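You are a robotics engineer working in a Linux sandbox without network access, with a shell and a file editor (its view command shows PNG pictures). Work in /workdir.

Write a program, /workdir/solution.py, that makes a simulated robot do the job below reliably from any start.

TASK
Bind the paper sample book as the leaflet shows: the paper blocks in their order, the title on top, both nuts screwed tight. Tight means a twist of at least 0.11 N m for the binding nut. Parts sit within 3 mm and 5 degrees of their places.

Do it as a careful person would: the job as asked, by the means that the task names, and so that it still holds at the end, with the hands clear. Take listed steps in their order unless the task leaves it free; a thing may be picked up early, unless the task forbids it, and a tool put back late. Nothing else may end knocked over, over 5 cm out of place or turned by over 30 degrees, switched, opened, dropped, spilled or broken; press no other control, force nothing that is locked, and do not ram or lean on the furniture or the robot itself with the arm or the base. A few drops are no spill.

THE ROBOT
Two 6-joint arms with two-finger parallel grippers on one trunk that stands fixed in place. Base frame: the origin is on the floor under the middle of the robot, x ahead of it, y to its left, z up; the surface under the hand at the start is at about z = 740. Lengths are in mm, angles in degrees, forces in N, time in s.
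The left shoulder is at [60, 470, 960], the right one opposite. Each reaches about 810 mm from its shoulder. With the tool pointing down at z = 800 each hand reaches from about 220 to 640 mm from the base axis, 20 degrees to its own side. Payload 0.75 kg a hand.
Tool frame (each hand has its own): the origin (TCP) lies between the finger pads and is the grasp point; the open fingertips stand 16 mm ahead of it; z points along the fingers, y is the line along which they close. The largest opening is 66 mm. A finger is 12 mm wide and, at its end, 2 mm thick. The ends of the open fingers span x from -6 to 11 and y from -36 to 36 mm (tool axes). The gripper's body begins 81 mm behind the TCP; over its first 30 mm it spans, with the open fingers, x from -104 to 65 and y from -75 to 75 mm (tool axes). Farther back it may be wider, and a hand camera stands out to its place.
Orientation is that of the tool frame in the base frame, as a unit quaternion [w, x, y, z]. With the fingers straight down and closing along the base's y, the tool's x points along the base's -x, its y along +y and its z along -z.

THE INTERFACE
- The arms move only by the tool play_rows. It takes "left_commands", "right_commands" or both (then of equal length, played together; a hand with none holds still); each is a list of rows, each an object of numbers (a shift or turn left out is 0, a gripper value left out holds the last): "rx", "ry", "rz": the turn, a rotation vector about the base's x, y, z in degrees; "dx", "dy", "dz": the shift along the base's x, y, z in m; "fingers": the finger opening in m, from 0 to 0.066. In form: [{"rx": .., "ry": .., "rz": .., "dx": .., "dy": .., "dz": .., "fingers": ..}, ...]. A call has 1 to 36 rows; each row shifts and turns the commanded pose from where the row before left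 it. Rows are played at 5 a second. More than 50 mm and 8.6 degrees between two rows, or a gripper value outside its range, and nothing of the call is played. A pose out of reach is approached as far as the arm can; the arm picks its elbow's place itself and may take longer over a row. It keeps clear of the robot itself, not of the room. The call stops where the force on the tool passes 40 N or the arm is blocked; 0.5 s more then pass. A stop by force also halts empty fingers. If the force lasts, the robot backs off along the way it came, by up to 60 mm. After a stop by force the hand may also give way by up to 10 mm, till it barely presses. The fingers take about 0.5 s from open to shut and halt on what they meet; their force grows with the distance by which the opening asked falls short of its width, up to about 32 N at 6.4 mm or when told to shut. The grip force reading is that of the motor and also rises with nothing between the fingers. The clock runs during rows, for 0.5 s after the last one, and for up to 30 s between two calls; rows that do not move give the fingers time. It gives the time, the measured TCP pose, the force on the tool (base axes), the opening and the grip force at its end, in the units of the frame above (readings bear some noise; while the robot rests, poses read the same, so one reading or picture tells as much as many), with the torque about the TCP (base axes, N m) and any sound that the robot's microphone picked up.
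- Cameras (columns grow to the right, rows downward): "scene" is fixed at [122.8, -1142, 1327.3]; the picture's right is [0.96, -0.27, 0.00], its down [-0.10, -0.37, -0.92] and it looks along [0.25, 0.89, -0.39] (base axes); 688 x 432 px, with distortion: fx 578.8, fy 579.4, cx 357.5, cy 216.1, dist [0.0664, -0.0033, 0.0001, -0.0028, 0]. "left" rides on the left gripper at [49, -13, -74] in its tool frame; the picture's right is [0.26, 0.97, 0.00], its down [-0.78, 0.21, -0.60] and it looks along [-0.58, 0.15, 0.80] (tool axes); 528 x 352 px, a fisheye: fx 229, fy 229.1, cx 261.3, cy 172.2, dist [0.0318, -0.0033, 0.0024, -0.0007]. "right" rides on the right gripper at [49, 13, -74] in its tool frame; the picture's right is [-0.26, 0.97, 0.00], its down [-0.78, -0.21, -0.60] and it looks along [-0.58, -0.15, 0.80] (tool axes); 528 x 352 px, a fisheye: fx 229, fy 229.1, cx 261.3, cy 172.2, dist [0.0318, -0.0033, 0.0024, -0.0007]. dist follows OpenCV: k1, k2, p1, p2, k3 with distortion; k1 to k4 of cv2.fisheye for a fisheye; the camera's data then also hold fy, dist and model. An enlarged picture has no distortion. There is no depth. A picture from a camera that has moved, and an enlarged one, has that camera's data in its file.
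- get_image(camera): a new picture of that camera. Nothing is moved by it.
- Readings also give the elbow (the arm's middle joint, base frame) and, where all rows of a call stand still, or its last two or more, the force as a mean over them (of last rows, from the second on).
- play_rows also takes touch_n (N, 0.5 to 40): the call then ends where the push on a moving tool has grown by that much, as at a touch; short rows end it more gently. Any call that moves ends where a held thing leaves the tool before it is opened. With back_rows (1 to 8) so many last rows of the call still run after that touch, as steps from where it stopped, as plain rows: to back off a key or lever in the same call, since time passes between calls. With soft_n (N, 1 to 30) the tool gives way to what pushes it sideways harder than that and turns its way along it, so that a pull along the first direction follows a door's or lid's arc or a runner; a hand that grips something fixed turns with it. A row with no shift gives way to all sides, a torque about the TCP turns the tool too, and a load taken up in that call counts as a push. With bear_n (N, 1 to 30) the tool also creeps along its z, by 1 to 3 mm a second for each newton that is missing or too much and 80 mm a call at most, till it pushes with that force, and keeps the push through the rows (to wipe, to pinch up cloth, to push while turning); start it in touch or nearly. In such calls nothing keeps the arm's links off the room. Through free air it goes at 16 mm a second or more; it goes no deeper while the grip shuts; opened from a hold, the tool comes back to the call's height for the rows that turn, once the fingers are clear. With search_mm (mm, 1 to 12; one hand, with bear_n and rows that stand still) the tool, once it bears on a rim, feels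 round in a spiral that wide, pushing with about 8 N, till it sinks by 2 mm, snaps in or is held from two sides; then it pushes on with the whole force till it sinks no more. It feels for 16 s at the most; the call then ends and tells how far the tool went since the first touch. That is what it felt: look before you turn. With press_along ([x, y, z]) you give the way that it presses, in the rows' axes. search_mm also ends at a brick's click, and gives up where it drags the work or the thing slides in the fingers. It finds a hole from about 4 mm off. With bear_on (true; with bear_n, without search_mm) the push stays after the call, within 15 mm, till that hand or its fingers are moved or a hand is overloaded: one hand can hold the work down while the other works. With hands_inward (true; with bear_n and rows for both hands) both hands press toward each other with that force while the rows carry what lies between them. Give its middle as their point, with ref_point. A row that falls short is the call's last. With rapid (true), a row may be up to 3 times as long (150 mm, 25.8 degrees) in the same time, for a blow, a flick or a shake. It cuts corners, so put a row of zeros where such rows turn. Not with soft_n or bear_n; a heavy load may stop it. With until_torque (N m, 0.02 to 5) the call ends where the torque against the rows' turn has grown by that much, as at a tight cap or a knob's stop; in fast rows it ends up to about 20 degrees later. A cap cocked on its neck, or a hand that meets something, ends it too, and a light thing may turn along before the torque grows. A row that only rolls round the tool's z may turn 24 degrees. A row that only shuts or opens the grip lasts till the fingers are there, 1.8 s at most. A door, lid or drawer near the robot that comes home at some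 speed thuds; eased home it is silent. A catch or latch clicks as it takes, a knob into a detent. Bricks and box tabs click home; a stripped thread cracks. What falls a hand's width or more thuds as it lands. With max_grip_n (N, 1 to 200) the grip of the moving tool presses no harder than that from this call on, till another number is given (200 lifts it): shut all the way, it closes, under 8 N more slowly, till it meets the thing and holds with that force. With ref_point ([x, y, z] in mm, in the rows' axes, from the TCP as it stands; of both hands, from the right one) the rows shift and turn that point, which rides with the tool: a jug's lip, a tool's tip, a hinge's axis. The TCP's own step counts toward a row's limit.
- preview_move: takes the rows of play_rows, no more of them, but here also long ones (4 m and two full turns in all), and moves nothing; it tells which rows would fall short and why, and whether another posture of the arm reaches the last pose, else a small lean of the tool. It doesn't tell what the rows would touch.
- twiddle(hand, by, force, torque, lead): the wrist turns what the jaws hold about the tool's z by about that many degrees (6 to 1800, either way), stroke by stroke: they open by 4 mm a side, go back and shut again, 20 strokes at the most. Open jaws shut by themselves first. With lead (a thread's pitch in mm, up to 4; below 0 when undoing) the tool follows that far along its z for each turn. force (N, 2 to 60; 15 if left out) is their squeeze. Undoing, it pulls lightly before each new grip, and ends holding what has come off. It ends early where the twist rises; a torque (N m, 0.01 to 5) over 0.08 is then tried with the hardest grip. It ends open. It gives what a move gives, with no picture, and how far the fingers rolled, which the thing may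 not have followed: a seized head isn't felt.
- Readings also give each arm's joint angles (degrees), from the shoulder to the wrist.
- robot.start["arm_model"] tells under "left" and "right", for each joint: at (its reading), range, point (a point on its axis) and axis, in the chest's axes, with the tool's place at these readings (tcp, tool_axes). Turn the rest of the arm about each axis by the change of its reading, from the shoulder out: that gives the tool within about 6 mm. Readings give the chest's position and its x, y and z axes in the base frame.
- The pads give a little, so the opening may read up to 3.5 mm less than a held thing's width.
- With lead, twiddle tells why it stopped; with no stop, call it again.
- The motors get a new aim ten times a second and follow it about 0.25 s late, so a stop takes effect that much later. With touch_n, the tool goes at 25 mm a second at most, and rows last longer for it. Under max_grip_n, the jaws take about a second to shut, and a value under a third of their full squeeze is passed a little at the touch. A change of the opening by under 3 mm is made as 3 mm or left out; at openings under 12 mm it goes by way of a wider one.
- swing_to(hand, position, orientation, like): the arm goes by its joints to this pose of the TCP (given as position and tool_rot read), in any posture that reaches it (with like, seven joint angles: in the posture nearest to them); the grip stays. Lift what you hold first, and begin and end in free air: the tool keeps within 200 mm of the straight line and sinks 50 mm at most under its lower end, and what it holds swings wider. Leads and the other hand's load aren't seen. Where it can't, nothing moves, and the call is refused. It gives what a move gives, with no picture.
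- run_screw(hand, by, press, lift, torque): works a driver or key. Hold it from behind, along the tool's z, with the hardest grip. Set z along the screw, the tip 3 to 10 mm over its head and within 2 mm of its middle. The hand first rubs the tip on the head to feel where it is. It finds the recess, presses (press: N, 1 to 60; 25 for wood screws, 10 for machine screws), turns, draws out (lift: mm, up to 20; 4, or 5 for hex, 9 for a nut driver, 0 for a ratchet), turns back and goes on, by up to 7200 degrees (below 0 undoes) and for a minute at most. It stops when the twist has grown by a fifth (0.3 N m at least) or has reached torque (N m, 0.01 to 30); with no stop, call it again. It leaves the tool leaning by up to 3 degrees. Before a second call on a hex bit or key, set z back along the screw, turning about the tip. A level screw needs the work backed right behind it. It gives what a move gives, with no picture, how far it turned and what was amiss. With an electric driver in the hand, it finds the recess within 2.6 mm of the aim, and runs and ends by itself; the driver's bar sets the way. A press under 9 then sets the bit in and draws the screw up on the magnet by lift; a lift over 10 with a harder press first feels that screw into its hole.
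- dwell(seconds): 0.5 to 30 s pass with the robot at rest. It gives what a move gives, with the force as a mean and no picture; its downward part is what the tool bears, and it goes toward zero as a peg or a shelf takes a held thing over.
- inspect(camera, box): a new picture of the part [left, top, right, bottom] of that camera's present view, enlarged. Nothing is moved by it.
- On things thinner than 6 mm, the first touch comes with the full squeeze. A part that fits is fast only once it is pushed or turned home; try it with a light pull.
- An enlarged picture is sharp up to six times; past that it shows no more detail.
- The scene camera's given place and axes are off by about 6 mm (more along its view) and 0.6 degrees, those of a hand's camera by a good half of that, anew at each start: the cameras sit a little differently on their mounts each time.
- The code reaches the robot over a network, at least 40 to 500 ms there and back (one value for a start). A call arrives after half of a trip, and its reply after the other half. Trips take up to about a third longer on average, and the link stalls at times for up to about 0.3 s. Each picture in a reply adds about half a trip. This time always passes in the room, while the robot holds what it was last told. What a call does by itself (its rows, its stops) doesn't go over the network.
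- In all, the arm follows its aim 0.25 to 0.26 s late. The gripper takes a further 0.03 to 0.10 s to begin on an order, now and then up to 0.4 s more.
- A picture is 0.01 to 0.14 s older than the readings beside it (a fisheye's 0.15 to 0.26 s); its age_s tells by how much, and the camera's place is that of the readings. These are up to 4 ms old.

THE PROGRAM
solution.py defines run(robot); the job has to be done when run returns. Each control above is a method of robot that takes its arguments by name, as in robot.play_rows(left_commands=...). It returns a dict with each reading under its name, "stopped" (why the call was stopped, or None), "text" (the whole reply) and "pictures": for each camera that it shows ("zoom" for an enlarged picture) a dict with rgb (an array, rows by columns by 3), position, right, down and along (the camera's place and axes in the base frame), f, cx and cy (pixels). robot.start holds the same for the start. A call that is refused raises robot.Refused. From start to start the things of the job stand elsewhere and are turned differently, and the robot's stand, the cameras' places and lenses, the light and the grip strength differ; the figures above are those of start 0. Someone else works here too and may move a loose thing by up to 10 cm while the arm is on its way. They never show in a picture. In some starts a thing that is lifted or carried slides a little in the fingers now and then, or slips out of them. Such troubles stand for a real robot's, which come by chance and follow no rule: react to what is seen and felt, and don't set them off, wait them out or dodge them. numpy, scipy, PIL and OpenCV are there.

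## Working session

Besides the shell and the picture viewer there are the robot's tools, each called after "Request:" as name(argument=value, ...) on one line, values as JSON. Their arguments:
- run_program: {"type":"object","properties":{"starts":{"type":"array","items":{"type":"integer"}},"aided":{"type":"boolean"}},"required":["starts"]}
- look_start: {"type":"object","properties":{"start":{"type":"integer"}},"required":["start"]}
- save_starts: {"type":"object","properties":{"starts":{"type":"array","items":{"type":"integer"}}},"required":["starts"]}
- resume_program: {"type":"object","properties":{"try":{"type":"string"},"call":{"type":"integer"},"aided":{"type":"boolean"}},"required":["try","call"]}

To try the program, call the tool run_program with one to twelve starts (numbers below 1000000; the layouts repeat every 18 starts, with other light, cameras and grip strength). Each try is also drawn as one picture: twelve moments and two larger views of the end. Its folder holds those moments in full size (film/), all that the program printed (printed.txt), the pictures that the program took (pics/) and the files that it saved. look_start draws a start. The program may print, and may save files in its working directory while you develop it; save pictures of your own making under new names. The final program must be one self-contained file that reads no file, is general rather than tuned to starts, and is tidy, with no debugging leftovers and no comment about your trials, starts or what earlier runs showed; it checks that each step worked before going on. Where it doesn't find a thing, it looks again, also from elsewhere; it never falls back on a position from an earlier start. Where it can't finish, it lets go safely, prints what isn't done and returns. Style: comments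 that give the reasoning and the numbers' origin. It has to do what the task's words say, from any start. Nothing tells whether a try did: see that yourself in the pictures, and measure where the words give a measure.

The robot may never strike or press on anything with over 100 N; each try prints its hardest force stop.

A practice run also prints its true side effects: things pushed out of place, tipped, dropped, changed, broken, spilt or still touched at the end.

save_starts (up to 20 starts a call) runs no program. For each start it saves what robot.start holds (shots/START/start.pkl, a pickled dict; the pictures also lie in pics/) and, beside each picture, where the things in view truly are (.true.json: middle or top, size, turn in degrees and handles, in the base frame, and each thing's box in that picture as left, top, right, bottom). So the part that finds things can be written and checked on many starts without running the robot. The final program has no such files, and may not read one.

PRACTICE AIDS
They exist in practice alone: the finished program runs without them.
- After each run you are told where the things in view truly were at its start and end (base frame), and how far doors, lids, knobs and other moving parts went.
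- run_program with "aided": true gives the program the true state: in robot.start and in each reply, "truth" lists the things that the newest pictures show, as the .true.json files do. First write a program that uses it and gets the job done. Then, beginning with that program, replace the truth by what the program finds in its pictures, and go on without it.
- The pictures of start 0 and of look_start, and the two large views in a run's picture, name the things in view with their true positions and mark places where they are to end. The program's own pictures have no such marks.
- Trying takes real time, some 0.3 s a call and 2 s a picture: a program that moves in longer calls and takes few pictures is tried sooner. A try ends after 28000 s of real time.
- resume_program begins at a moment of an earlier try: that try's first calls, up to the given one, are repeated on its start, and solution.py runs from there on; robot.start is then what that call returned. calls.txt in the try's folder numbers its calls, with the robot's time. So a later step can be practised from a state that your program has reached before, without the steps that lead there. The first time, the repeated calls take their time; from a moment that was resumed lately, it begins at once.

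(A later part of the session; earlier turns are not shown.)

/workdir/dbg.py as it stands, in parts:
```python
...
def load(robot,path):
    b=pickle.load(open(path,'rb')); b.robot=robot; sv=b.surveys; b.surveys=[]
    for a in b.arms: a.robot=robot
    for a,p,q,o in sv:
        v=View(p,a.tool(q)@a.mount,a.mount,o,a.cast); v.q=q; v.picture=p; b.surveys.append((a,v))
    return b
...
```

```bash
cd /workdir; cat src/g_nuts.py; cat dbg.py drv_full.py drv_drop.py drv_layers.py build.py
```

```text
# ---------------------------------------------------------------- the nuts

# A nut in the tool frame: by the axis that the hand rolls about (the pads begin just behind it),
# its underside a little ahead of the fingertips.
NUT_HELD = shift(1.3, 0, TIP_Z - 3.7) @ DOWN
NUT_WIDTH, NUT_OPENING = 20., 34.
MOST_LEAN = 30          # beyond this the gripper's body comes down to the height of the boards
LOW_TRAVEL = TABLE + POST_TOP + 12
STROKE = (45., 165.)    # the last joint's angles between which the hand keeps clear of the other one
TIGHT = .11             # N m
SNUG = .045             # twice the twist of a nut that runs free


def post_of(arm):
    return int(arm.sign > 0)


class Fastener(Binder):
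    """Screws the nuts on. Each arm does the post on its own side while the other holds the book."""

    def choose_shelves(self):
        """For each arm a clear place to put a nut down: on its board, between the two nearest parts."""
        self.shelves = {}
        for arm in self.arms:
            places = sorted((part.pose[:2, 3] for part in self.layers), key=lambda p: np.linalg.norm(p - arm.shoulder[:2]))
            self.shelves[arm] = (*np.mean(places[:2], 0), BOARD)

    def find_nut(self, nut, since=0):
        known = len(self.surveys)

        def recognise(view):
            places = [blob.centre for blob in nut.spot(view)]
            if len(self.surveys) > known and view is self.surveys[-1][1]:       # the hand is there now
                for place in places:
                    nut.pose = shift(*place, BOARD + nut.top)
                    if self.sight(self.busy, nut):
                        return nut.pose, []
            return None, places
        nut.on_book, nut.floor = False, BOARD
        nut.pose = self.search(nut, recognise, since)

    def nut_on_book(self, arm, nut):
        """Looks for the nut on top of the book. Returns its place in the book's frame, or None."""
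        book = self.book
        self.view_book(arm)
        view = arm.look(carry(book.pose, book.corners() * (1.15, 1.3, 1)))
        nut.on_book, nut.floor = True, book.pose[2, 3] + book.top
        for fit in filter(None, (nut.measure(view, blob) for blob in nut.spot(view))):
            place = carry(inv(book.pose), fit.pose[:3, 3])
            done = [np.linalg.norm(place[:2] - hole) < 12 for hole in HOLES[book.nuts]]
            print('  on book', place, '%.2f' % fit.share)
            if place[2] > book.top - 5 and not any(done):
                nut.pose = fit.pose
                return place

    @staticmethod
    def nut_grips(arm, nut):
        """The poses at which this arm can take the nut across its rim, as nearly along its bore as may be."""
        flat, grips = tilt_of(nut.pose) < 1, []
        facing = np.degrees(np.arctan2(nut.pose[1, 2], nut.pose[0, 2]))
        for yaw, lean in product(facing + np.arange(0, 360, 30), range(-MOST_LEAN, MOST_LEAN + 1, 5)):
            grip = lying(*nut.pose[:3, 3], yaw) @ turn(y=-lean) @ inv(NUT_HELD)
            if lean or not flat:    # in the middle of the pads, their lower corner off the ground
                grip = shift(z=flat * 4 * np.sin(np.radians(abs(lean)))) @ grip @ shift(x=NUT_HELD[0, 3] - PAD_X)
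            if arm.stretch(grip) < REACH - 8 and arm.can_reach(grip, grip @ shift(z=-40)):
                crosswise = abs(grip[:3, 1] @ nut.pose[:3, 2])      # such a grip has to twist it straight
                grips.append((tilt_of(inv(nut.pose) @ grip) + 200 * crosswise, grip))
        least = min((askew for askew, grip in grips), default=0)
        return sorted((grip for askew, grip in grips if askew < least + 3), key=lambda grip: abs(arm.joints_for(grip)[5]))

    def pick_nut(self, arm, nut, attempt):
        """Each attempt comes at it with the hand turned another way. Tells whether it holds the nut."""
        grips, before = self.nut_grips(arm, nut), nut.pose
        grip = grips[3 * attempt % len(grips)]
        self.go(arm, self.leaned(arm, grip @ shift(z=-40 - 12 * (attempt % 3))))
        arm.fingers(NUT_OPENING + 4)
        if not self.sight(arm, nut) or tilt_of(inv(before) @ nut.pose) > 15 or not self.nut_grips(arm, nut):
            return False
        print('  nut', nut.pose[:3, 3], nut.pose[:3, 2], 'moved', nut.pose[:3, 3] - before[:3, 3])
        grip = min(self.nut_grips(arm, nut), key=lambda other: abs(difference(other, grip)[3:]).sum())
        for height in (24, 12, 0):
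            arm.move(grip @ shift(z=-height), 8)
        print('  nut miss', difference(grip, arm.tool()), 'lean %.0f' % tilt_of(grip))
        if arm.tool()[2, 3] - grip[2, 3] < 4.5 and arm.close_on(nut, NUT_WIDTH):
            arm.move(self.leaned(arm, shift(z=15) @ arm.tool()), 8)
            return True
        self.withdraw(arm, NUT_OPENING + 4, 30)

    def lay_flat(self, arm, place):
        """Puts the nut down there, as nearly flat as the hand can; the rest of the way it tips by itself."""
        held, plans = arm.held, []
        for yaw, lean in product(range(0, 360, 30), range(-MOST_LEAN - 5, MOST_LEAN + 1, 5)):
            T = lying(*place, yaw) @ turn(y=-lean) @ DOWN @ shift(*-held[:3, 3])
            tilt = np.radians(tilt_of(T @ held))
            T = shift(z=5 * np.cos(tilt) + 9.5 * np.sin(tilt)) @ T      # its lowest edge is on the ground
            if arm.stretch(T) < REACH - 15 and arm.can_reach(T, self.leaned(arm, shift(z=30) @ T)):
                plans.append((np.degrees(tilt) + abs(lean) / 10 + abs(arm.joints_for(T) - arm.q)[5] / 50, T))
        if not plans:
            raise Trouble('there is no place to put the nut down')
        T = min(plans, key=lambda plan: plan[0])[1]
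        print('  lay tilt %.0f lean %.0f' % (tilt_of(T @ held), tilt_of(T)))
        self.go(arm, self.leaned(arm, shift(z=30) @ T), LOW_TRAVEL)
        self.set_down(arm, T @ held, 1)
        self.withdraw(arm, NUT_OPENING + 4, 30)

    def aim_nut(self, arm):
        """Holds the nut beside its post, so that one picture shows both. Tells whether it did."""
        book, nut, hole = self.book, arm.load, HOLES[post_of(arm)]
        for back in (18, 24):
            tip = book.pose @ shift(*hole, POST_TOP) @ inward(arm)
            self.go(arm, lying(*tip[:3, 3], yaw_of(tip)) @ shift(-back, 0, 12) @ inv(NUT_HELD), LOW_TRAVEL - 6)
            around = carry(tip, [(x, y, -10) for x, y in product((-25, 25), repeat=2)])
            view = arm.look(np.vstack([carry(arm.tool() @ arm.held, nut.corners()), around]), at_load=True)
            fit = max((Fit(view, arm.tool() @ shift(x, 0, z) @ arm.held, nut.outline, (3, 3, 3, 8, 8, .1), 2.5)
                       for x, z in product((0, -3, 3), (0, 4))), key=lambda fit: fit.share + fit.clarity)
            print('  held', carry(inv(arm.tool()), fit.pose[:3, 3]), 'tilt %.1f share %.2f %.2f' % (tilt_of(inv(arm.tool()) @ fit.pose), fit.share, fit.clarity))
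            if fit.share < .8:
                continue
            arm.held = inv(arm.tool()) @ fit.pose
            view.hide(fit.pose, nut.corners())
            for x, y in product((0, -7, 7), repeat=2):
                rough = Fit(view, book.pose @ shift(x, y), book.outline, (5, 5, 2, .5, .5, 4), 4)
                post = Fit(view, rough.pose @ shift(*hole), lambda eye: post_outline(eye, (0, 0), book.top),
                           (1, 1, .3, .2, .2, .1), 1.2)
                if rough.share > .75 and post.share > .8 and post.visible.mean() > .7:
                    print('  rough', to_vector(inv(book.pose) @ rough.pose), '%.2f' % rough.share, 'post', to_vector(inv(rough.pose @ shift(*hole)) @ post.pose)[:3], '%.2f' % post.share)
                    book.pose = post.pose @ shift(*-hole)
                    return True
            print('  no post')

    def set_nut_on(self, arm):
        """Slips the nut over its post's tip and lets go. Tells whether it has."""
        for _ in range(6):
            if not self.aim_nut(arm) or tilt_of(inv(arm.held)) > 15:
                return False
            mouth = arm.held @ shift(z=-arm.load.top)
            gate = lying(*carry(self.book.pose, (*HOLES[post_of(arm)], POST_TOP)), yaw_of(arm.tool() @ mouth))
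            arm.move(shift(z=7) @ gate @ inv(mouth), 10)
            depth = arm.lower(gate, mouth, .5, 7)
            print('  nut depth %.1f' % depth, ' '.join('%.0f/%.1f' % t[:2] for t in arm.trace), 'push %.1f' % arm.trace[-1][2])
            if depth > 2.8:     # it slides on by 4.6 mm before the thread begins
                arm.relax()
                self.withdraw(arm, NUT_OPENING, 30)
                return True
            arm.move(shift(z=14) @ arm.tool(), 8)

    def bring_nut(self, arm, nut):
        """Gets the nut onto this arm's post. One that it cannot take upright is first laid flat near by."""
        book, post = self.book, post_of(arm)
        for attempt in range(12):
            self.check_book(arm)
            taker = arm if self.nut_grips(arm, nut) else arm.other
            if not self.nut_grips(taker, nut):
                raise Trouble('a nut is out of reach')
            near_book = False
            try:
                if not self.pick_nut(taker, nut, attempt):
                    near_book = nut.on_book
                elif taker is not arm:      # both arms reach the table just beyond the book
                    self.lay_flat(taker, (*carry(book.pose, (0, 75, 0))[:2], TABLE))
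                elif tilt_of(arm.held) > 3:
                    self.lay_flat(arm, self.shelves[arm])
                elif self.set_nut_on(arm):
                    near_book = True
                else:
                    self.lay_flat(arm, self.shelves[arm])
                    book.seen_by = None
            except Slipped as slip:
                print(' ', slip)
                near_book = True
            place = self.nut_on_book(arm, nut) if near_book else None
            if place is None:
                self.find_nut(nut, len(self.surveys))
            elif np.linalg.norm(place[:2] - HOLES[post]) < 7 and tilt_of(nut.pose) < 1:
                book.nuts[post] = True
                return
        raise Trouble('a nut cannot be set on its post')

    def hold_book(self, arm):
        """Grips the book across its width at this arm's end, the hand leaned out of the other's way.
        Unheld, it would turn with the nut from about 0.06 N m on."""
        book = self.book
        for _ in range(4):
            book.seen_by = None
            self.check_book(arm)
            grip = book.pose @ shift(z=book.top - 11) @ inward(arm) @ shift(x=-46) @ pinch(42)
            self.go(arm, shift(z=45) @ grip)
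            for height in (28, 17, 0):
                arm.move(shift(z=height) @ grip, 8)
            print('  hold', difference(grip, arm.tool())[:3])
            if arm.tool()[2, 3] - grip[2, 3] < 5:
                arm.fingers(0)
                if abs(arm.opening - 2 * book.half[1]) < 5:
                    return
            self.withdraw(arm, OPEN, 45)
        raise Trouble('the book cannot be held')

    def reach_round(self, arm, nut, start):
        """Sees to it that the open fingers stand round the nut, their tips just off the cover."""
        for attempt in range(8):
            if not self.sight(arm, nut, 0) and not self.sight(arm, nut, 0, 45):
                raise Trouble('the nut is not to be seen on its post')
            seat = np.r_[nut.pose[:2, 3], min(nut.pose[2, 3], nut.floor + nut.top)]
            miss = carry(inv(arm.tool() @ NUT_HELD), seat)
            print('  round', nut.pose[:3, 3] - (0, 0, nut.floor + nut.top), 'miss', miss)
            if arm.anchored and (abs(miss) < np.array([2.5, 3, 2.2]) + attempt / 4).all():
                return
            goal = lying(*seat, yaw_of(arm.tool(np.r_[arm.q[:5], start]))) @ inv(NUT_HELD)
            if not arm.anchored:
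                arm.move(self.leaned(arm, shift(z=40) @ arm.tool()), 15)
                arm.anchor()
            arm.move(shift(z=max(14, arm.tool()[2, 3] - goal[2, 3] - 8)) @ goal, 10)
            arm.move(shift(z=9) @ goal, 10)
            arm.lower(shift(z=4) @ goal, np.eye(4), .8, 3)
            arm.relax()
        raise Trouble('the fingers cannot be set round the nut')

    @staticmethod
    def stroke(arm, start, end, gently):
        """One turn of the wrist and back; a gentle one goes in four parts, and ends early at a tight
        nut. Returns the twist that it met last, or None if it lost the nut."""
        def twist():
            return arm.reply[arm.side + '_wrist_torque'][2]
        way, opening = np.sign(end - start), 0
        for mark in np.linspace(start, end, 5)[1 if gently else 4:]:
            stopped, twists, opening = arm.roll(mark - 12 * way, opening), [twist()], None
            if gently or twists[0] > SNUG - .01:        # a reading scatters by 0.018 N m, so five are taken
                for angle in mark - way * np.array([9, 6, 3, 0]):
                    stopped = stopped or arm.roll(angle)
                    twists.append(twist())
            print(' %.3f/%d' % (np.mean(twists), len(twists)), end='')
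            if stopped or np.mean(twists) >= TIGHT:
                break
        holds = abs(arm.opening - NUT_WIDTH) < 3
        print(' g%.0f,' % arm.reply[arm.side + '_gripper_force'] if gently else ',', end='')
        arm.fingers(NUT_OPENING) if stopped else arm.roll(start, NUT_OPENING)
        return np.mean(twists) if holds and not stopped else None

    def tighten(self, arm, nut):
        """Screws the nut down. Only the last joint moves, so the nut keeps to its axis by itself.

        The twist grows to about 0.09 N m over the last half turn. Then the nut stops dead and the
        pads slide on it, at 0.12 to 0.19 N m by the strength of the grip. That rolls it out of
        them, so the last strokes are short, and the fingers are set anew for each.
        """
        start, end = STROKE[::-arm.sign]
        yaw = yaw_of(self.book.pose @ inward(arm))
        self.hold_book(arm.other)
        self.travel(arm, lying(*nut.pose[:3, 3], yaw) @ shift(z=28) @ inv(NUT_HELD))
        arm.roll(start, NUT_OPENING)
        twist, snug, proofs, hard = None, False, 0, 0
        for count in range(60):     # the thread takes some 22 strokes
            if twist is None or twist > SNUG or snug or count % 6 == 0:
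                self.reach_round(arm, nut, start)
                seated = nut.pose[2, 3] < nut.floor + nut.top + 2.5
                snug = seated and (snug if twist is None else twist > SNUG)
            twist = self.stroke(arm, start, end, snug)
            met = twist if seated and twist is not None else 0
            # Friction in the wrist can add 0.03 N m to a reading. So a twist just over the mark counts
            # as tight only when it has lasted for more strokes than that last half turn takes.
            proofs += 3 if met >= TIGHT + .03 else 1 if met >= TIGHT else 0
            hard += met > .085
            if met >= TIGHT and proofs >= 7 or hard > 16:
                break
        print('\n  proofs', proofs)
        for each in (arm, arm.other):
            self.withdraw(each, min(OPEN, each.opening + 10), 45)
            self.park(each)
        self.busy, self.book.seen_by = None, None
        if not proofs:      # the other nut can be done all the same
            self.undone.append(f'tightening the {arm.side} nut to {TIGHT} N m')

    def add_nut(self):
        nut = Nut()
        self.find_nut(nut)
        arm = min((arm for arm in self.arms if not self.book.nuts[post_of(arm)]),
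                  key=lambda arm: np.linalg.norm(arm.shoulder - nut.pose[:3, 3]))
        self.check_book(arm)
        if arm.stretch(self.book.pose @ shift(*HOLES[post_of(arm)], POST_TOP + 12) @ inv(NUT_HELD)) > REACH - 10:
            self.place_book((6, 6, 6))
        self.bring_nut(arm, nut)
        self.tighten(arm, nut)
import pickle,sys,importlib
sys.path.insert(0,'/workdir')
import book; importlib.reload(book)
from book import *
np.set_printoptions(precision=2,suppress=True,linewidth=200)
LOG=[]
_look=Arm.look
def look(self,*a,**k):
    v=_look(self,*a,**k)
    LOG.append(dict(side=self.side,q=v.q,pic=v.picture,opening=self.opening,camera=v.camera,mount=self.mount,cast=self.cast,tag=TAG[0],t=self.reply['t'])); return v
TAG=['']
Arm.look=look
PLAY=[]
_play=Arm.play
def play(self,c,*a,**k):
    q0=self.q.copy(); r=_play(self,c,*a,**k)
    PLAY.append(dict(side=self.side,q0=q0,q=self.q.copy(),qc=c[-1].copy() if len(c) else None,n=len(c),tag=TAG[0],stopped=r,F=self.reply[self.side+'_wrist_force'],M=self.reply[self.side+'_wrist_torque'],t=self.reply['t'])); return r
Arm.play=play
def save(b,name):
    rs=(b.robot,b.surveys); b.robot=None; sv=[(a,v.picture if hasattr(v,'picture') else a.lens,v.q,66) for a,v in b.surveys]; b.surveys=sv
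    for a in b.arms: a.robot=None
    ex={k:b.__dict__.pop(k) for k in('mount_fit','sightings') if k in b.__dict__}
    pickle.dump(b,open(name+'.pkl','wb'))
    b.robot,b.surveys=rs
    for a in b.arms: a.robot=b.robot
def load(robot,path):
    b=pickle.load(open(path,'rb')); b.robot=robot; sv=b.surveys; b.surveys=[]
    for a in b.arms: a.robot=robot
    for a,p,q,o in sv:
        v=View(p,a.tool(q)@a.mount,a.mount,o,a.cast); v.q=q; v.picture=p; b.surveys.append((a,v))
    return b
def dump(**k): pickle.dump(dict(log=LOG,play=PLAY,**k),open('log.pkl','wb'))
N=[0]
class Count:
    def __init__(s,r): s.r=r; s.start=r.start; s.Refused=r.Refused
    def __getattr__(s,k):
        f=getattr(s.r,k)
        def g(*a,**kw):
            N[0]+=1; out=f(*a,**kw)
            if out.get('stopped'): print('   [stopped %d %s: %s]'%(N[0],k,out['stopped']))
            ex=[l for l in out['text'].split('\n') if k in('play_rows','dwell','swing_to') and 'joints allow' not in l and not l.startswith(('t:','left_','right_','chest','stopped'))]
            if ex: print('   [%d %s]'%(N[0],ex))
            return out
        return g
def calls(): return 'call %d'%N[0]
def verdict(robot):
    """compact truth check (aided runs only)"""
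    r=robot.get_image(camera='scene'); T=r.get('truth')
    if not T: return 'unaided'
    B=[t for t in T if t['name']=='back cover']
    if not B: return 'no back cover'
    key='yaw'
    F=inv(lying(*B[0]['centre'][:2],740,B[0][key])); out=[]
    for t in T:
        if any(w in t['name'] for w in('block','front','nut')):
            p=carry(F,t['centre']); out.append('%s %.0f,%.0f,%.1f/%.0f'%(t['name'][:3],*p,wrap(t[key]-B[0][key])))
    return '; '.join(out)

_sight=Bench.sight
def sight(self,arm,part,*a,**k):
    f=_sight(self,arm,part,*a,**k)
    if not f: print('   (no sight of %s in pic %d)'%(part.name,len(LOG)-1))
    elif f.share<.88: print('   (weak sight of %s in pic %d: %.2f)'%(part.name,len(LOG)-1,f.share))
    return f
Bench.sight=sight
import sys,traceback,io,time; sys.path.insert(0,'/workdir')
from dbg import *
RETIGHT=False
def run(robot):
  out=sys.stdout; sys.stdout=open('out.txt','w',buffering=1); t0=time.time(); robot=Count(robot); end='OK'
  b=Job(robot)
  try:
    for k,(name,step) in enumerate(b.steps()):
        TAG[0]='nut%d'%(k-7) if k>6 else name.split()[2]; print('==',name,calls(),'pic',len(LOG),'real %.0f cpu %.0f'%(time.time()-t0,time.process_time())); step(); save(b,'s%d'%k)
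        if k==7: first=b.arms[0] if b.book.nuts[1] else b.arms[1]
    if b.undone: end='DOUBT %s'%b.undone
    if RETIGHT:
        TAG[0]='re'; nut=Nut(); b.check_book(first); b.book.nuts[post_of(first)]=None
        print('re',first.side,b.nut_on_book(first,nut)); b.book.nuts[post_of(first)]=51; b.tighten(first,nut)
  except Exception as e: traceback.print_exc(file=sys.stdout); end='FAIL %s: %r'%(name,e)
  try:
    b.clear_hands(); print('V2',verdict(robot))
  except Exception as e: traceback.print_exc(file=sys.stdout)
  print('END',end,calls(),'real %.0f'%(time.time()-t0)); dump(); sys.stdout=out; print(end)
import sys,traceback,io,time; sys.path.insert(0,'/workdir')
from dbg import *
def run(robot):
  out=sys.stdout; sys.stdout=open('out.txt','w',buffering=1); t0=time.time(); robot=Count(robot); end='OK'
  b=Job(robot)
  rng=np.random.default_rng(int(abs(robot.start['left_position'][0]*10+robot.start['right_position'][1]*7)))
  names=[p.name for p in b.layers]
  drops={names[k]:float(rng.choice([0,0,20,40,60,85])) for k in (rng.integers(0,2),rng.integers(2,4),rng.integers(4,6))}
  drops['nut']=float(rng.choice([0,0,15,30]))
  print(drops); go=b.go; said=[]
  def go2(arm,goal,*a):
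    if arm.load and arm.load.name in drops and np.linalg.norm(goal[:2,3]-b.book.pose[:2,3])<110 and arm.load is not b.book:
        d=drops.pop(arm.load.name); v=(arm.tool()-goal)[:3,3]*(1,1,0); said.append('%s@%d'%(arm.load.name[:4],d))
        go(arm,b.leaned(arm,shift(*v/np.linalg.norm(v)*d)@goal),*a); print('  DROP',arm.load.name,d)
        arm.fingers(66); arm.fingers(66); print('  V',verdict(robot)); arm.look(); arm.fingers(0)
    return go(arm,goal,*a)
  b.go=go2; b.tighten=lambda *a:None
  try:
    for k,(name,step) in enumerate(b.steps()[:8]):
        TAG[0]='nut%d'%(k-7) if k>6 else name.split()[2]; print('==',name,calls(),'pic',len(LOG),'real %.0f cpu %.0f'%(time.time()-t0,time.process_time())); step()
  except Exception as e: traceback.print_exc(file=sys.stdout); end='FAIL %s: %r'%(name,e)
  try:
    b.clear_hands(); print('V2',verdict(robot))
  except Exception as e: traceback.print_exc(file=sys.stdout)
  print('END',end,calls(),'real %.0f'%(time.time()-t0)); dump(); sys.stdout=out; print(said,end)
import sys,traceback; sys.path.insert(0,'/workdir')
from dbg import *
RES=''
def run(robot):
  try:
    robot=Count(robot)
    if RES:
        b=load(robot,RES)
        for a in b.arms: a.read(robot.start)
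        if not hasattr(b,'site'): b.site=b.book.pose; b.book.seen_by=None
    else:
        b=Binder(robot)
        for a in b.arms: a.anchor(); b.park(a)
        for p in b.layers+[b.book]: b.find(p)
        for a in b.arms: b.calibrate(a)
        save(b,'cal'); print('cal',calls())
    if not RES or 'cal' in RES:
        b.choose_site(); print('site',to_vector(b.site))
        b.place_book(); save(b,'site'); print('placed',to_vector(b.book.pose),calls())
    for p in b.layers[b.book.layers:]:
        TAG[0]=p.name; print(p.name)
        b.add_layer(p); save(b,p.name.split()[0]); print(' done',calls())
  except Exception: traceback.print_exc(file=sys.stdout)
  finally: dump()
import glob,sys
src=''.join(open(f).read() for f in sorted(glob.glob('/workdir/src/[a-z]_*.py')))
open('/workdir/book.py','w').write(src)
```

```bash
cd /workdir; ls runs | tail -30; grep -n "cover" -A14 runs/048_start47/out.txt | tail -50; cat d25.py | head -70
```

```text
042_start32
042_start33
042_start34
042_start35
043_start36
043_start38
043_start40
043_start41
043_start42
043_start44
043_start45
043_start46
043_start47
043_start48
043_start49
043_start50
044_start40
044_start42
048_start19
048_start21
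048_start25
048_start33
048_start34
048_start35
048_start38
048_start40
048_start41
048_start42
048_start44
048_start47
1:{'green block': 20.0, 'yellow block': 20.0, 'front cover': 60.0, 'nut': 15.0}
2:== laying the back cover ready call 0 pic 0 real 0 cpu 0
3-  reconcile [0.18 2.18] [-0.04  0.11 -0.28  0.07  0.87]
4-== threading the blue block call 103 pic 36 real 259 cpu 12
5-  pick miss [ 2.1  -0.07  1.25  0.08 -0.54 -0.25]
6-  viewpoint [-32. -20.]
7-  held change [-0.03 -0.01 -0.46  0.1  -0.    0.03] share 1.00
8-  tips [-0.67 -0.24 -0.62 -0.12  0.05  0.24] share 0.90 0.99 vis 1.00
9-  lower 3.8 short 8/1.2 8/0.7 8/0.6 8/0.6 8/1.0 8/1.0 8/0.8 8/1.1 7/0.7 7/0.3 7/1.6 5/0.4 3/0.4 2/1.3 -0/0.5 -3/1.3 -4/0.2 -5/1.1 -11/2.3 -16/2.5 -19/2.2 -20/0.8 -25/1.8 -27/0.5 -33/2.2 -34/0.2 -39/1.7 -43/1.4 -46/1.7 -49/1.5 -49/0.7 -49/3.0S -49/5.5S -49/3.9S -49/4.7S -49/3.4S -49/6.1S -49/4.1S -49/4.7S -49/0.4 -49/0.6 -49/0.6 push 11.7
10-  gaps [0.55 0.79] off [-0.26 -0.68 -0.26 -0.72] shares 0.96 0.97 [417.27   5.15 741.13  -0.01   0.09 -89.82] tilt 0.3
11-== threading the green block call 161 pic 39 real 351 cpu 12
12-  pick miss [-1.3   0.1  -0.31  0.09  0.26 -0.1 ]
13-  viewpoint [ 32. -22.]
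14-   [stopped 174 play_rows: stopped in row 8 (left hand): the held thing left the tool; the commanded pose is now the measured one]
15-  pick miss [-0.31  0.98  0.88  0.13  0.19  0.04]
16-  viewpoint [ 28. -22.]
--
50:== threading the front cover call 371 pic 61 real 754 cpu 17
51-  pick miss [-4.75 -0.89 -4.99 -0.25  0.9   0.43]
52-Traceback (most recent call last):
53-  File "solution.py", line 20, in run
54-    TAG[0]='nut%d'%(k-7) if k>6 else name.split()[2]; print('==',name,calls(),'pic',len(LOG),'real %.0f cpu %.0f'%(time.time()-t0,time.process_time())); step()
55-                                                                                                                                                         ~~~~^^
56-  File "/workdir/book.py", line 1229, in add_layer
57-    arm, grip = self.pick(part)
58-                ~~~~~~~~~^^^^^^
59-  File "/workdir/book.py", line 1102, in pick
60-    arm, grip = self.plan_grip(part)
61-                ~~~~~~~~~~~~~~^^^^^^
62-  File "/workdir/book.py", line 1088, in plan_grip
63-    raise Trouble(f'the {part.name} is out of reach')
64:book.Trouble: the front cover is out of reach
65-V2 blu 0,0,7.0/0; gre -0,1,15.0/0; yel -0,1,23.0/0; pin -0,1,31.0/0; whi 0,0,39.0/0; fro 182,256,17.0/7; bin -334,209,13.0/90; bin 83,140,13.0/-115
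66:END FAIL threading the front cover: Trouble('the front cover is out of reach') call 393 real 803
# kinematic dry run over all layouts
from dev import *
for s in range(18):
    st=pickle.load(open(f'shots/{s}/start.pkl','rb')); b=Job(Fake(st)); t=truth(s)
    def P(n,z): x=t[n][0]; return lying(*x['centre'][:2],z,x['yaw'])
    try:
        b.book.pose=P('back cover',740)
        for p in b.layers: p.pose=P(p.name.replace(' block',' paper block'),756)
    except KeyError as e: print(s,'missing',e); continue
    x0=min(b.layers[1].pose[0,3],b.layers[3].pose[0,3])-20
    y=np.clip(0,b.layers[3].pose[1,3]+195,1000)
    b.site=lying(x0,y,740,-90); out=[]
    arm,grip,way=b.plan_carry(); out.append('carry %s lean %.0f end %.0f'%(arm.side[0],tilt_of(grip),yaw_of(way[-1])))
    b.book.pose=b.site; b.book.top=46; b.choose_shelves()
    for a in b.arms:
        g=b.book.pose@shift(z=35)@inward(a)@shift(x=-46)@pinch(42); q=a.joints_for(g)
        out.append('hold %s %.0f q4 %.0f %s'%(a.side[0],a.stretch(g),q[4],a.can_reach(g,shift(z=45)@g)))
    for n in t['binding nut']:
        nut=Nut(); a=b.nearest_arm(np.array(n['centre'])); r=[]
        for yaw in ((0,) if not n['tilt'] else range(0,360,90)):
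            nut.pose=lying(*n['centre'],yaw)@turn(y=n['tilt']); G=b.nut_grips(a,nut)
            r.append('%d:%.0f/%.0f'%(len(G),tilt_of(G[0]),tilt_of(inv(nut.pose)@G[0])) if G else 'NONE')
        out.append('nut '+' '.join(r))
    print(s,b.site[:2,3],'; '.join(out))
```

```bash
cd /workdir; python - <<'E'
import json,glob
for s in range(18):
    T=json.load(open(f'shots/{s}/pics/000_scene.true.json')) if glob.glob(f'shots/{s}/pics/000_scene.true.json') else None
    if T is None:
        print(glob.glob(f'shots/{s}/*'),glob.glob(f'shots/{s}/pics/*')); break
    if s==0: print(T if not isinstance(T,list) else T[:3])
    T=T if isinstance(T,list) else T.get('things',T)
    print(s,[(t['name'][:9],[round(x) for x in t.get('centre',t.get('middle',[0]))[:2]]) for t in T if any(w in t['name'] for w in ('front','back','nut','green','pink'))])
E
```

```text
{'time_s': 0.0, 'things': [{'name': 'back cover', 'centre': [468.0, 54.0, 768.0], 'size': [127.0, 60.0, 56.0], 'yaw': -54.0, 'tilt': 0, 'foot_top_z': [740.0, 796.0], 'box': [334, 207, 392, 247]}, {'name': 'blue paper block', 'centre': [399.0, -279.0, 760.0], 'size': [125.0, 58.0, 8.0], 'yaw': -91.0, 'tilt': 0, 'foot_top_z': [756.0, 764.0], 'box': [353, 285, 403, 328]}, {'name': 'green paper block', 'centre': [313.0, 316.0, 760.0], 'size': [125.0, 58.0, 8.0], 'yaw': -91.0, 'tilt': 0, 'foot_top_z': [756.0, 764.0], 'box': [267, 185, 295, 206]}, {'name': 'yellow paper block', 'centre': [503.0, 313.0, 760.0], 'size': [125.0, 58.0, 8.0], 'yaw': -94.0, 'tilt': 0, 'foot_top_z': [756.0, 764.0], 'box': [335, 180, 364, 199]}, {'name': 'pink paper block', 'centre': [304.0, -280.0, 760.0], 'size': [125.0, 58.0, 8.0], 'yaw': -91.0, 'tilt': 0, 'foot_top_z': [756.0, 764.0], 'box': [304, 291, 351, 338]}, {'name': 'white paper block', 'centre':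 [408.0, 315.0, 760.0], 'size': [125.0, 58.0, 8.0], 'yaw': -91.0, 'tilt': 0, 'foot_top_z': [756.0, 764.0], 'box': [301, 182, 330, 202]}, {'name': 'front cover', 'centre': [494.0, -278.0, 757.0], 'size': [127.0, 60.0, 3.0], 'yaw': -93.0, 'tilt': 0, 'foot_top_z': [756.0, 759.0], 'box': [401, 280, 454, 320]}, {'name': 'binding nut', 'centre': [466.0, 183.0, 753.0], 'size': [20.0, 20.0, 10.0], 'yaw': 15.0, 'tilt': 0, 'foot_top_z': [748.0, 758.0], 'box': [344, 207, 352, 214]}, {'name': 'binding nut', 'centre': [505.0, -172.0, 753.0], 'size': [20.0, 20.0, 10.0], 'yaw': 172.0, 'tilt': 0, 'foot_top_z': [748.0, 758.0], 'box': [406, 269, 416, 277]}, {'name': 'cover board', 'centre': [389.0, -269.0, 748.0], 'size': [250.0, 300.0, 16.0], 'yaw': -90.0, 'tilt': 0, 'foot_top_z': [740.0, 756.0], 'box': [279, 267, 476, 369]}, {'name': 'paper board', 'centre': [398.0, 305.0, 748.0], 'size': [250.0, 300.0, 16.0], 'yaw': -91.0, 'tilt': 0, 'foot_top_z': [740.0, 756.0], 'box': [252, 179, 378, 224]}, {'name': 'sample book leaflet', 'centre': [705.0, 33.0, 873.0], 'size': [420.0, 193.0, 265.0], 'yaw': -79.0, 'tilt': 0, 'foot_top_z': [740.0, 1005.0], 'box': [382, 100, 553, 274]}]}
0 [('back cove', [468, 54]), ('green pap', [313, 316]), ('pink pape', [304, -280]), ('front cov', [494, -278]), ('binding n', [466, 183]), ('binding n', [505, -172])]
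1 [('back cove', [487, 40]), ('green pap', [401, 361]), ('pink pape', [387, -240]), ('front cov', [577, -238]), ('binding n', [463, 214]), ('binding n', [594, -119])]
2 [('back cove', [536, 10]), ('green pap', [398, 357]), ('pink pape', [395, -274]), ('front cov', [584, -287]), ('binding n', [363, 219]), ('binding n', [563, -153])]
3 [('back cove', [473, 32]), ('green pap', [297, 345]), ('pink pape', [294, -258]), ('front cov', [483, -274]), ('binding n', [528, 284]), ('binding n', [344, -175])]
4 [('back cove', [412, 30]), ('green pap', [305, 299]), ('pink pape', [304, -281]), ('front cov', [494, -277]), ('binding n', [479, 193]), ('binding n', [330, -154])]
5 [('back cove', [599, -39]), ('green pap', [443, 304]), ('pink pape', [445, -305]), ('front cov', [635, -306]), ('binding n', [469, 399]), ('binding n', [442, -191])]
6 [('back cove', [402, 112]), ('green pap', [289, 402]), ('pink pape', [285, -248]), ('front cov', [475, -261]), ('binding n', [284, 279]), ('binding n', [397, -115])]
7 [('back cove', [472, 18]), ('green pap', [347, 361]), ('pink pape', [347, -270]), ('front cov', [537, -266]), ('binding n', [416, 233]), ('binding n', [419, -367])]
8 [('back cove', [522, 68]), ('green pap', [356, 339]), ('pink pape', [345, -198]), ('front cov', [535, -210]), ('binding n', [298, 319]), ('binding n', [530, -80])]
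9 [('back cove', [487, 67]), ('green pap', [365, 365]), ('pink pape', [354, -211]), ('front cov', [544, -210]), ('binding n', [293, 288]), ('binding n', [329, -102])]
10 [('back cove', [500, 70]), ('green pap', [397, 321]), ('pink pape', [391, -298]), ('front cov', [581, -308]), ('binding n', [416, 177]), ('binding n', [502, -162])]
11 [('back cove', [544, 170]), ('green pap', [432, 447]), ('pink pape', [452, -217]), ('front cov', [642, -199]), ('binding n', [638, 325]), ('binding n', [544, -91])]
12 [('back cove', [423, 13]), ('green pap', [310, 309]), ('pink pape', [299, -313]), ('front cov', [489, -326]), ('binding n', [332, 406]), ('binding n', [491, -196])]
13 [('back cove', [489, 122]), ('green pap', [359, 436]), ('pink pape', [361, -173]), ('front cov', [551, -169]), ('binding n', [535, 270]), ('binding n', [302, -223])]
14 [('back cove', [492, 26]), ('green pap', [353, 363]), ('pink pape', [351, -226]), ('front cov', [541, -219]), ('binding n', [364, 267]), ('binding n', [374, -316])]
15 [('back cove', [568, 21]), ('green pap', [380, 333]), ('pink pape', [406, -240]), ('front cov', [596, -244]), ('binding n', [467, 238]), ('binding n', [632, -147])]
16 [('back cove', [531, 120]), ('green pap', [406, 387]), ('pink pape', [402, -244]), ('front cov', [592, -259]), ('binding n', [581, 470]), ('binding n', [459, -151])]
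17 [('back cove', [485, 138]), ('green pap', [409, 401]), ('pink pape', [403, -183]), ('front cov', [593, -191]), ('binding n', [338, 411]), ('binding n', [565, -92])]
```

```bash
cd /workdir; cat d46.py; ls runs/048_start47/film runs/048_start47 | head -40; python d46.py 3 520 048_start47:front
```

```text
from dev import *
ims=[]
for spec in sys.argv[3:]:
    run,tag,*n=spec.split(':'); L=pickle.load(open('runs/'+run+'/log.pkl','rb'))['log']
    ks=[k for k,l in enumerate(L) if l['tag']==tag]
    if n: ks=ks[int(n[0]):int(n[1])]
    for k in ks:
        l=L[k]; im=draw(V(l),mask=True); cv2.putText(im,f"{run[-2:]}/{k} {l['side']} {l['tag']}",(5,20),0,.7,(0,0,255),2); ims.append(im)
sheet(ims,int(sys.argv[1]),int(sys.argv[2]))
runs/048_start47:
calls.txt
film
film.png
log.pkl
out.txt
pics
printed.txt
solution.py

runs/048_start47/film:
00_0s.png
01_31s.png
02_66s.png
03_114s.png
04_144s.png
05_181s.png
06_235s.png
07_293s.png
08_364s.png
09_466s.png
10_580s.png
11_651s.png
```

View /workdir/view/a.png

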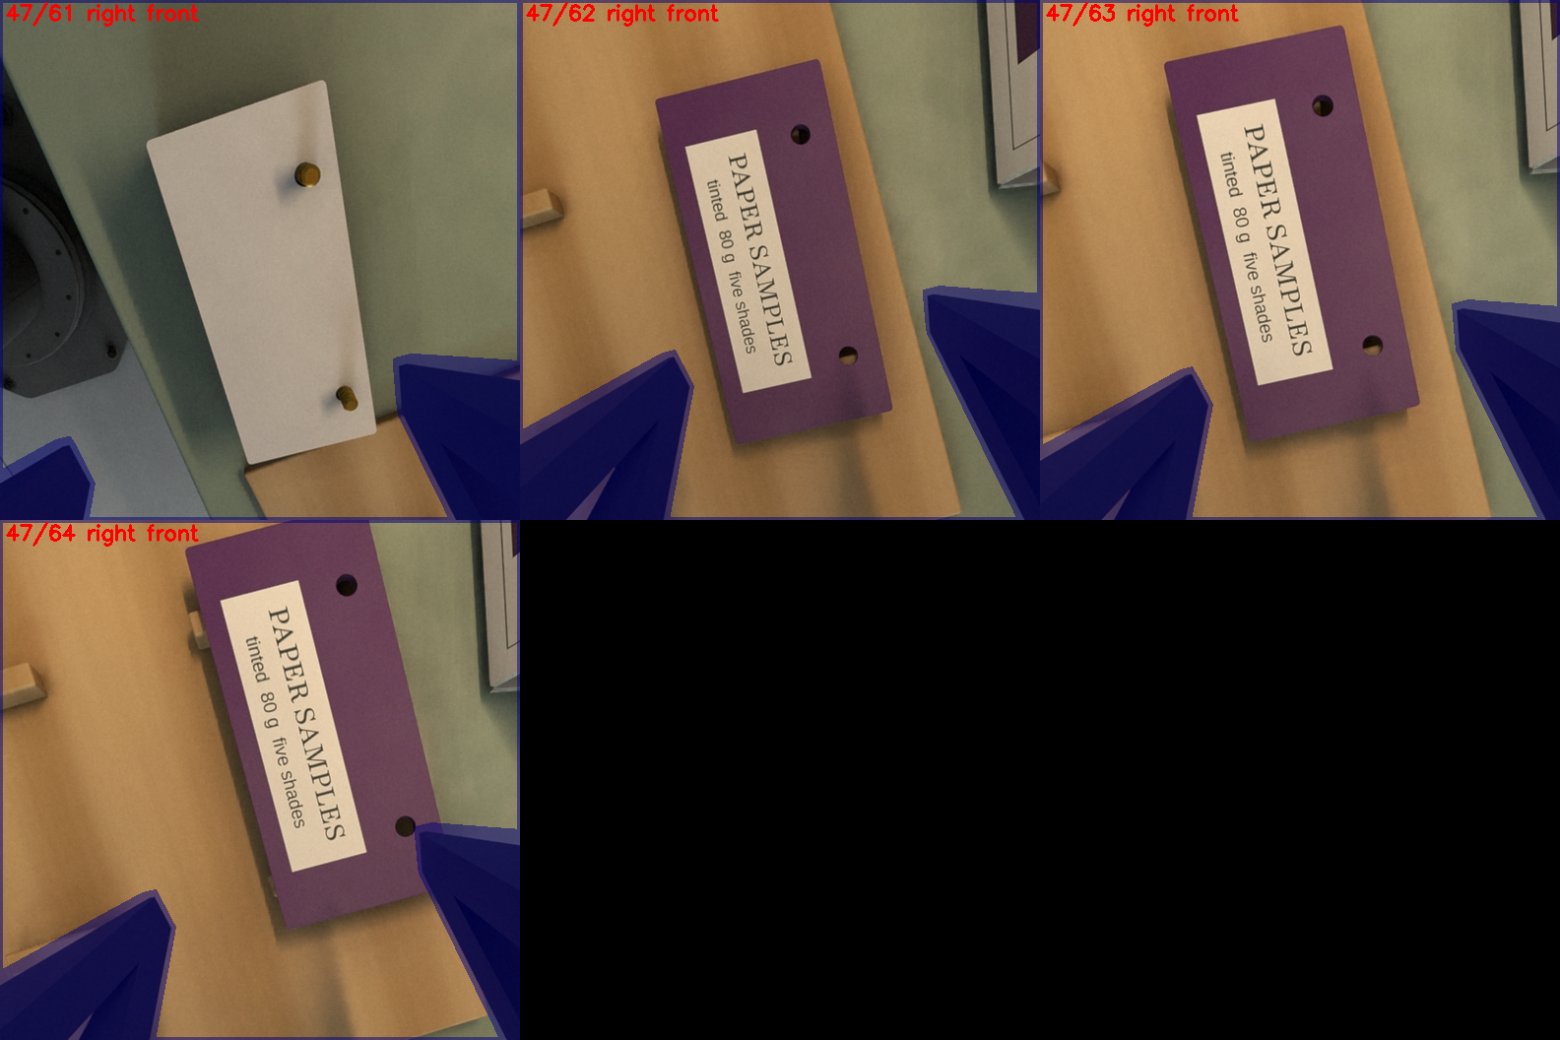

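```bash
cd /workdir; cat dev.py | head -50; cat > d52.py <<'E'
from dev import *
for run in ('048_start47','042_start29','043_start47'):
    P=pickle.load(open(f'runs/{run}/log.pkl','rb'))
    L=[p for p in P['play'] if p['tag']=='front']
    print(run,len(L))
    for p in L[:12]: print(p['n'],p['q'],None if p['qc'] is None else p['q']-p['qc'],p['F'],p['stopped'])
import glob
for f in sorted(glob.glob('runs/04[23]_*/s0.pkl')):
    b=pickle.load(open(f,'rb')); a=b.arms[1]; print(f,a.offset,a.flex,a.limits[1])
E
OMP_NUM_THREADS=1 timeout 200 python d52.py
```

```text
import pickle,json,sys,time
sys.path.insert(0,'/workdir')
from plot import grid,plot
from book import *
np.set_printoptions(precision=2,suppress=True,linewidth=200)
class Fake:
    def __init__(s,st): s.start=st
def truth(s):
    d={}
    for c in ('left','right','scene'):
        e={}
        for t in json.load(open(f'/workdir/shots/{s%18}/pics/000_{c}.true.json'))['things']: e.setdefault(t['name'],[]).append(t)
        for k in e:
            if len(e[k])>len(d.get(k,[])): d[k]=e[k]
    return d
def view_of(a,l):
    v=View(l['pic'],a.tool(l['q'])@a.mount,a.mount,l['opening']); v.q=l['q']; return v
def draw(v,pts=(),k=1,cols=((0,0,255),(0,255,0),(255,0,0)),mask=False):
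    im=v.rgb[:,:,::-1].copy()
    if mask: im[v.clear==0]=im[v.clear==0]//2+np.uint8([60,0,0])
    im=cv2.resize(im,None,fx=k,fy=k,interpolation=cv2.INTER_CUBIC)
    for P,c in zip(pts,cols):
        if len(P):
            for u in v.pixels(P):
                if abs(u).max()<5000: cv2.circle(im,tuple(int(x) for x in (u+.5)*k),1,c,-1)
    return im
def drawfit(f,k=1):
    P=carry(f.pose,f.outline[:,:3]); return draw(f.view,[P[~f.matched&f.visible],P[f.matched],P[~f.visible]],k)
def sheet(ims,n,size=400):
    out=[]
    for i in ims:
        k=size/max(i.shape[:2]); i=cv2.resize(i,None,fx=k,fy=k,interpolation=cv2.INTER_AREA); out.append(np.pad(i,((0,size-i.shape[0]),(0,size-i.shape[1]),(0,0))))
    cv2.imwrite('/workdir/view/a.png',grid(out,n))
def V(l):
    v=View(l['pic'],l['camera'],l['mount'],l['opening'],l.get('cast',0.)); v.q=l['q']; return v
048_start47 17
27 [ 17.42 -21.3  131.71   2.2   67.51  18.24] [ 0.1   0.96 -0.1   0.   -0.01  0.52] [2.6, -1.7, -0.3] None
28 [ 52.37  54.6   31.37   4.53  93.46 147.36] [-0.1   0.71  0.36 -0.19 -0.08 -0.1 ] [-3.3, -5.0, -0.5] None
16 [ 9.88 60.06 37.71 36.21 74.68 91.49] [ 0.05  1.38 -1.03 -0.72  0.6   0.98] [-6.0, -0.6, -0.1] None
2 [ 9.88 61.93 40.95 37.7  70.14 87.61] [-0.04  0.72 -0.3  -0.42  0.31  0.34] [-2.2, 0.4, 1.0] None
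2 [ 9.86 60.45 38.16 36.58 74.36 90.49] [-0.04  2.97 -0.34 -0.23  0.38  0.28] [0.3, 0.8, -0.9] None
3 [ 9.08 55.9  46.49 38.   69.17 85.64] [ 0.16  2.68 -0.29 -0.34  0.26  0.24] [7.8, 1.6, -0.9] None
2 [ 9.03 59.04 47.79 39.11 65.66 82.81] [ 0.1   0.76 -0.57 -0.38  0.68  0.26] [0.0, 0.5, 0.8] None
3 [ 9.05 60.77 47.84 39.56 64.29 81.99] [ 0.06  0.85 -0.68 -0.33  0.83  0.41] [-0.1, -0.1, 2.1] None
3 [ 9.04 62.09 47.88 39.78 62.7  81.01] [ 0.06  0.77 -0.48 -0.51  0.49  0.35] [0.1, -0.7, 1.0] None
3 [ 9.01 63.54 46.98 40.44 61.48 80.42] [ 0.03  0.64 -0.27 -0.23  0.16  0.58] [-0.6, 0.0, 3.4] None
0 [ 9.04 63.35 46.21 41.12 61.5  78.77] None [2.6, 0.4, 9.6] None
0 [ 9.01 63.62 46.88 40.47 61.51 80.38] None [-1.8, -2.2, 4.7] None
042_start29 57
27 [ 17.39 -21.41 131.82   2.43  67.19  18.18] [ 0.19  0.62  0.1   0.2  -0.15  0.23] [3.1, -0.4, 0.3] None
27 [ 52.8   54.43  31.39   3.9   92.09 145.31] [-0.03  2.09 -2.84 -0.7   2.26 -0.  ] [-4.2, -4.2, -0.8] None
16 [ 9.31 58.82 40.38 36.55 73.89 89.98] [-0.09  0.23  1.24 -0.41 -0.07  0.07] [-5.4, -1.1, 0.8] None
2 [ 9.73 62.03 41.45 37.59 70.14 87.51] [-0.15  0.42  0.17 -0.35  0.21  0.09] [-0.2, 0.6, 1.8] None
2 [ 8.73 59.58 46.7  38.79 66.21 83.11] [-0.07  2.81 -0.55 -0.36  0.64  0.12] [7.3, 1.3, -1.3] None
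3 [ 8.83 61.13 47.56 39.52 64.44 81.89] [-0.19  0.79 -0.49 -0.28  0.74  0.21] [0.4, 0.2, 0.9] None
2 [ 8.83 61.88 48.63 40.11 62.46 80.73] [-0.16  0.3   0.55 -0.06  0.01 -0.05] [-2.0, 0.7, 0.9] None
3 [ 8.82 63.52 47.09 40.38 62.26 80.73] [-0.16  0.21  0.48 -0.18  0.5   0.65] [-6.2, -0.8, 5.9] None
0 [ 8.86 63.81 46.62 40.49 62.21 80.56] None [-6.7, -0.3, 4.1] None
4 [ 8.85 61.55 47.68 39.72 63.42 81.69] [-0.03  2.38  0.52 -0.01 -0.38 -0.21] [3.4, 0.1, -2.3] None
2 [ 8.83 58.24 47.05 38.53 66.76 84.5 ] [-0.05  2.58  0.45 -0.   -0.11  0.17] [3.0, 1.2, -1.2] None
15 [ 45.25  34.36  93.29  41.16  28.08 105.49] [-0.08  2.22 -0.12  0.55  0.6  -0.63] [2.9, 2.9, -2.2] None
043_start47 0
runs/042_start19/s0.pkl [-0.23  0.71 -0.65  1.5  -1.25  3.82] [-0.   -0.25 -0.04  0.   -0.07  0.  ] [-104.   70.]
runs/042_start21/s0.pkl [ 2.57  0.68 -0.51 -5.02 -0.71 -0.49] [ 0.   -0.37  0.18  0.01  0.08 -0.  ] [-104.   70.]
runs/042_start24/s0.pkl [-1.4   0.32 -0.45  4.68 -1.76  0.89] [ 0.   -0.12 -0.06  0.   -0.22 -0.  ] [-104.   70.]
runs/042_start25/s0.pkl [ 0.94  0.15 -0.08 -1.58 -0.15 -0.57] [-0.   -0.09 -0.02 -0.02  0.01  0.  ] [-104.   70.]
runs/042_start26/s0.pkl [-0.59  0.05  0.28  1.43  0.34  2.66] [ 0.   -0.1  -0.12  0.   -0.14  0.  ] [-104.   70.]
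runs/042_start27/s0.pkl [ 1.57 -0.38  0.28 -3.29 -0.79 -4.87] [-0.    0.06  0.3   0.04  0.01  0.  ] [-104.   70.]
runs/042_start29/s0.pkl [ 2.17  0.63 -0.26 -4.39 -1.42 -0.36] [-0.   -0.3  -0.03  0.04  0.09  0.  ] [-104.   70.]
runs/042_start31/s0.pkl [-0.93 -0.   -0.19  1.42  1.6   0.72] [-0.    0.05 -0.16  0.01  0.1   0.  ] [-104.   70.]
runs/042_start32/s0.pkl [ 0.6   0.26 -0.06 -1.98  0.61  0.89] [-0.   -0.12 -0.04  0.02 -0.04  0.  ] [-104.   70.]
runs/042_start33/s0.pkl [-0.2   0.2  -0.37  0.23  1.69  0.58] [ 0.   -0.05  0.1   0.02 -0.04  0.  ] [-104.   70.]
runs/042_start34/s0.pkl [ 0.46  0.57 -0.38 -0.41 -0.77  0.3 ] [-0.   -0.18 -0.17  0.01  0.09 -0.  ] [-104.   70.]
runs/042_start35/s0.pkl [-0.84  0.31 -0.16  1.65  1.39  1.14] [ 0.   -0.18  0.05 -0.03 -0.24 -0.  ] [-104.   70.]
runs/043_start36/s0.pkl [-0.6   0.41 -0.41 -0.14  1.3  -1.39] [ 0.   -0.27  0.21  0.01 -0.03 -0.  ] [-104.   70.]
runs/043_start38/s0.pkl [ 2.29  0.48 -0.24 -6.3   0.11 -1.03] [-0.   -0.29  0.32  0.05  0.07 -0.  ] [-104.   70.]
runs/043_start40/s0.pkl [ 1.86  0.03  0.03 -3.99 -1.35 -0.8 ] [-0.   -0.01  0.02 -0.01 -0.06 -0.  ] [-104.   70.]
runs/043_start41/s0.pkl [ 0.28  0.62 -0.46 -0.53 -2.23  0.24] [ 0.   -0.22 -0.07  0.03 -0.14  0.  ] [-104.   70.]
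runs/043_start42/s0.pkl [-1.42  0.38 -0.82  4.64 -1.62  1.11] [-0.   -0.19  0.24 -0.    0.03  0.  ] [-104.   70.]
runs/043_start44/s0.pkl [-0.82  0.15 -0.03  1.49  0.47  2.51] [ 0.   -0.2   0.13  0.02  0.01 -0.  ] [-104.   70.]
runs/043_start45/s0.pkl [ 1.74  0.17 -0.27 -3.25 -0.64 -4.78] [ 0.   -0.19  0.38 -0.02 -0.01 -0.  ] [-104.   70.]
runs/043_start46/s0.pkl [ 1.    0.46 -1.15 -0.49 -2.35  2.74] [ 0.   -0.25  0.63 -0.01  0.02  0.  ] [-104.   70.]
runs/043_start48/s0.pkl [-0.43  0.26 -0.51  3.47 -1.69  2.26] [ 0.   -0.19  0.21  0.01 -0.01  0.  ] [-104.   70.]
runs/043_start49/s0.pkl [-0.87  0.19 -0.5   1.53  1.8   0.64] [-0.   -0.13  0.11 -0.01  0.23 -0.  ] [-104.   70.]
runs/043_start50/s0.pkl [ 0.46  0.53 -0.45 -1.89  0.81  0.76] [-0.   -0.28  0.21  0.02 -0.01  0.  ] [-104.   70.]
```

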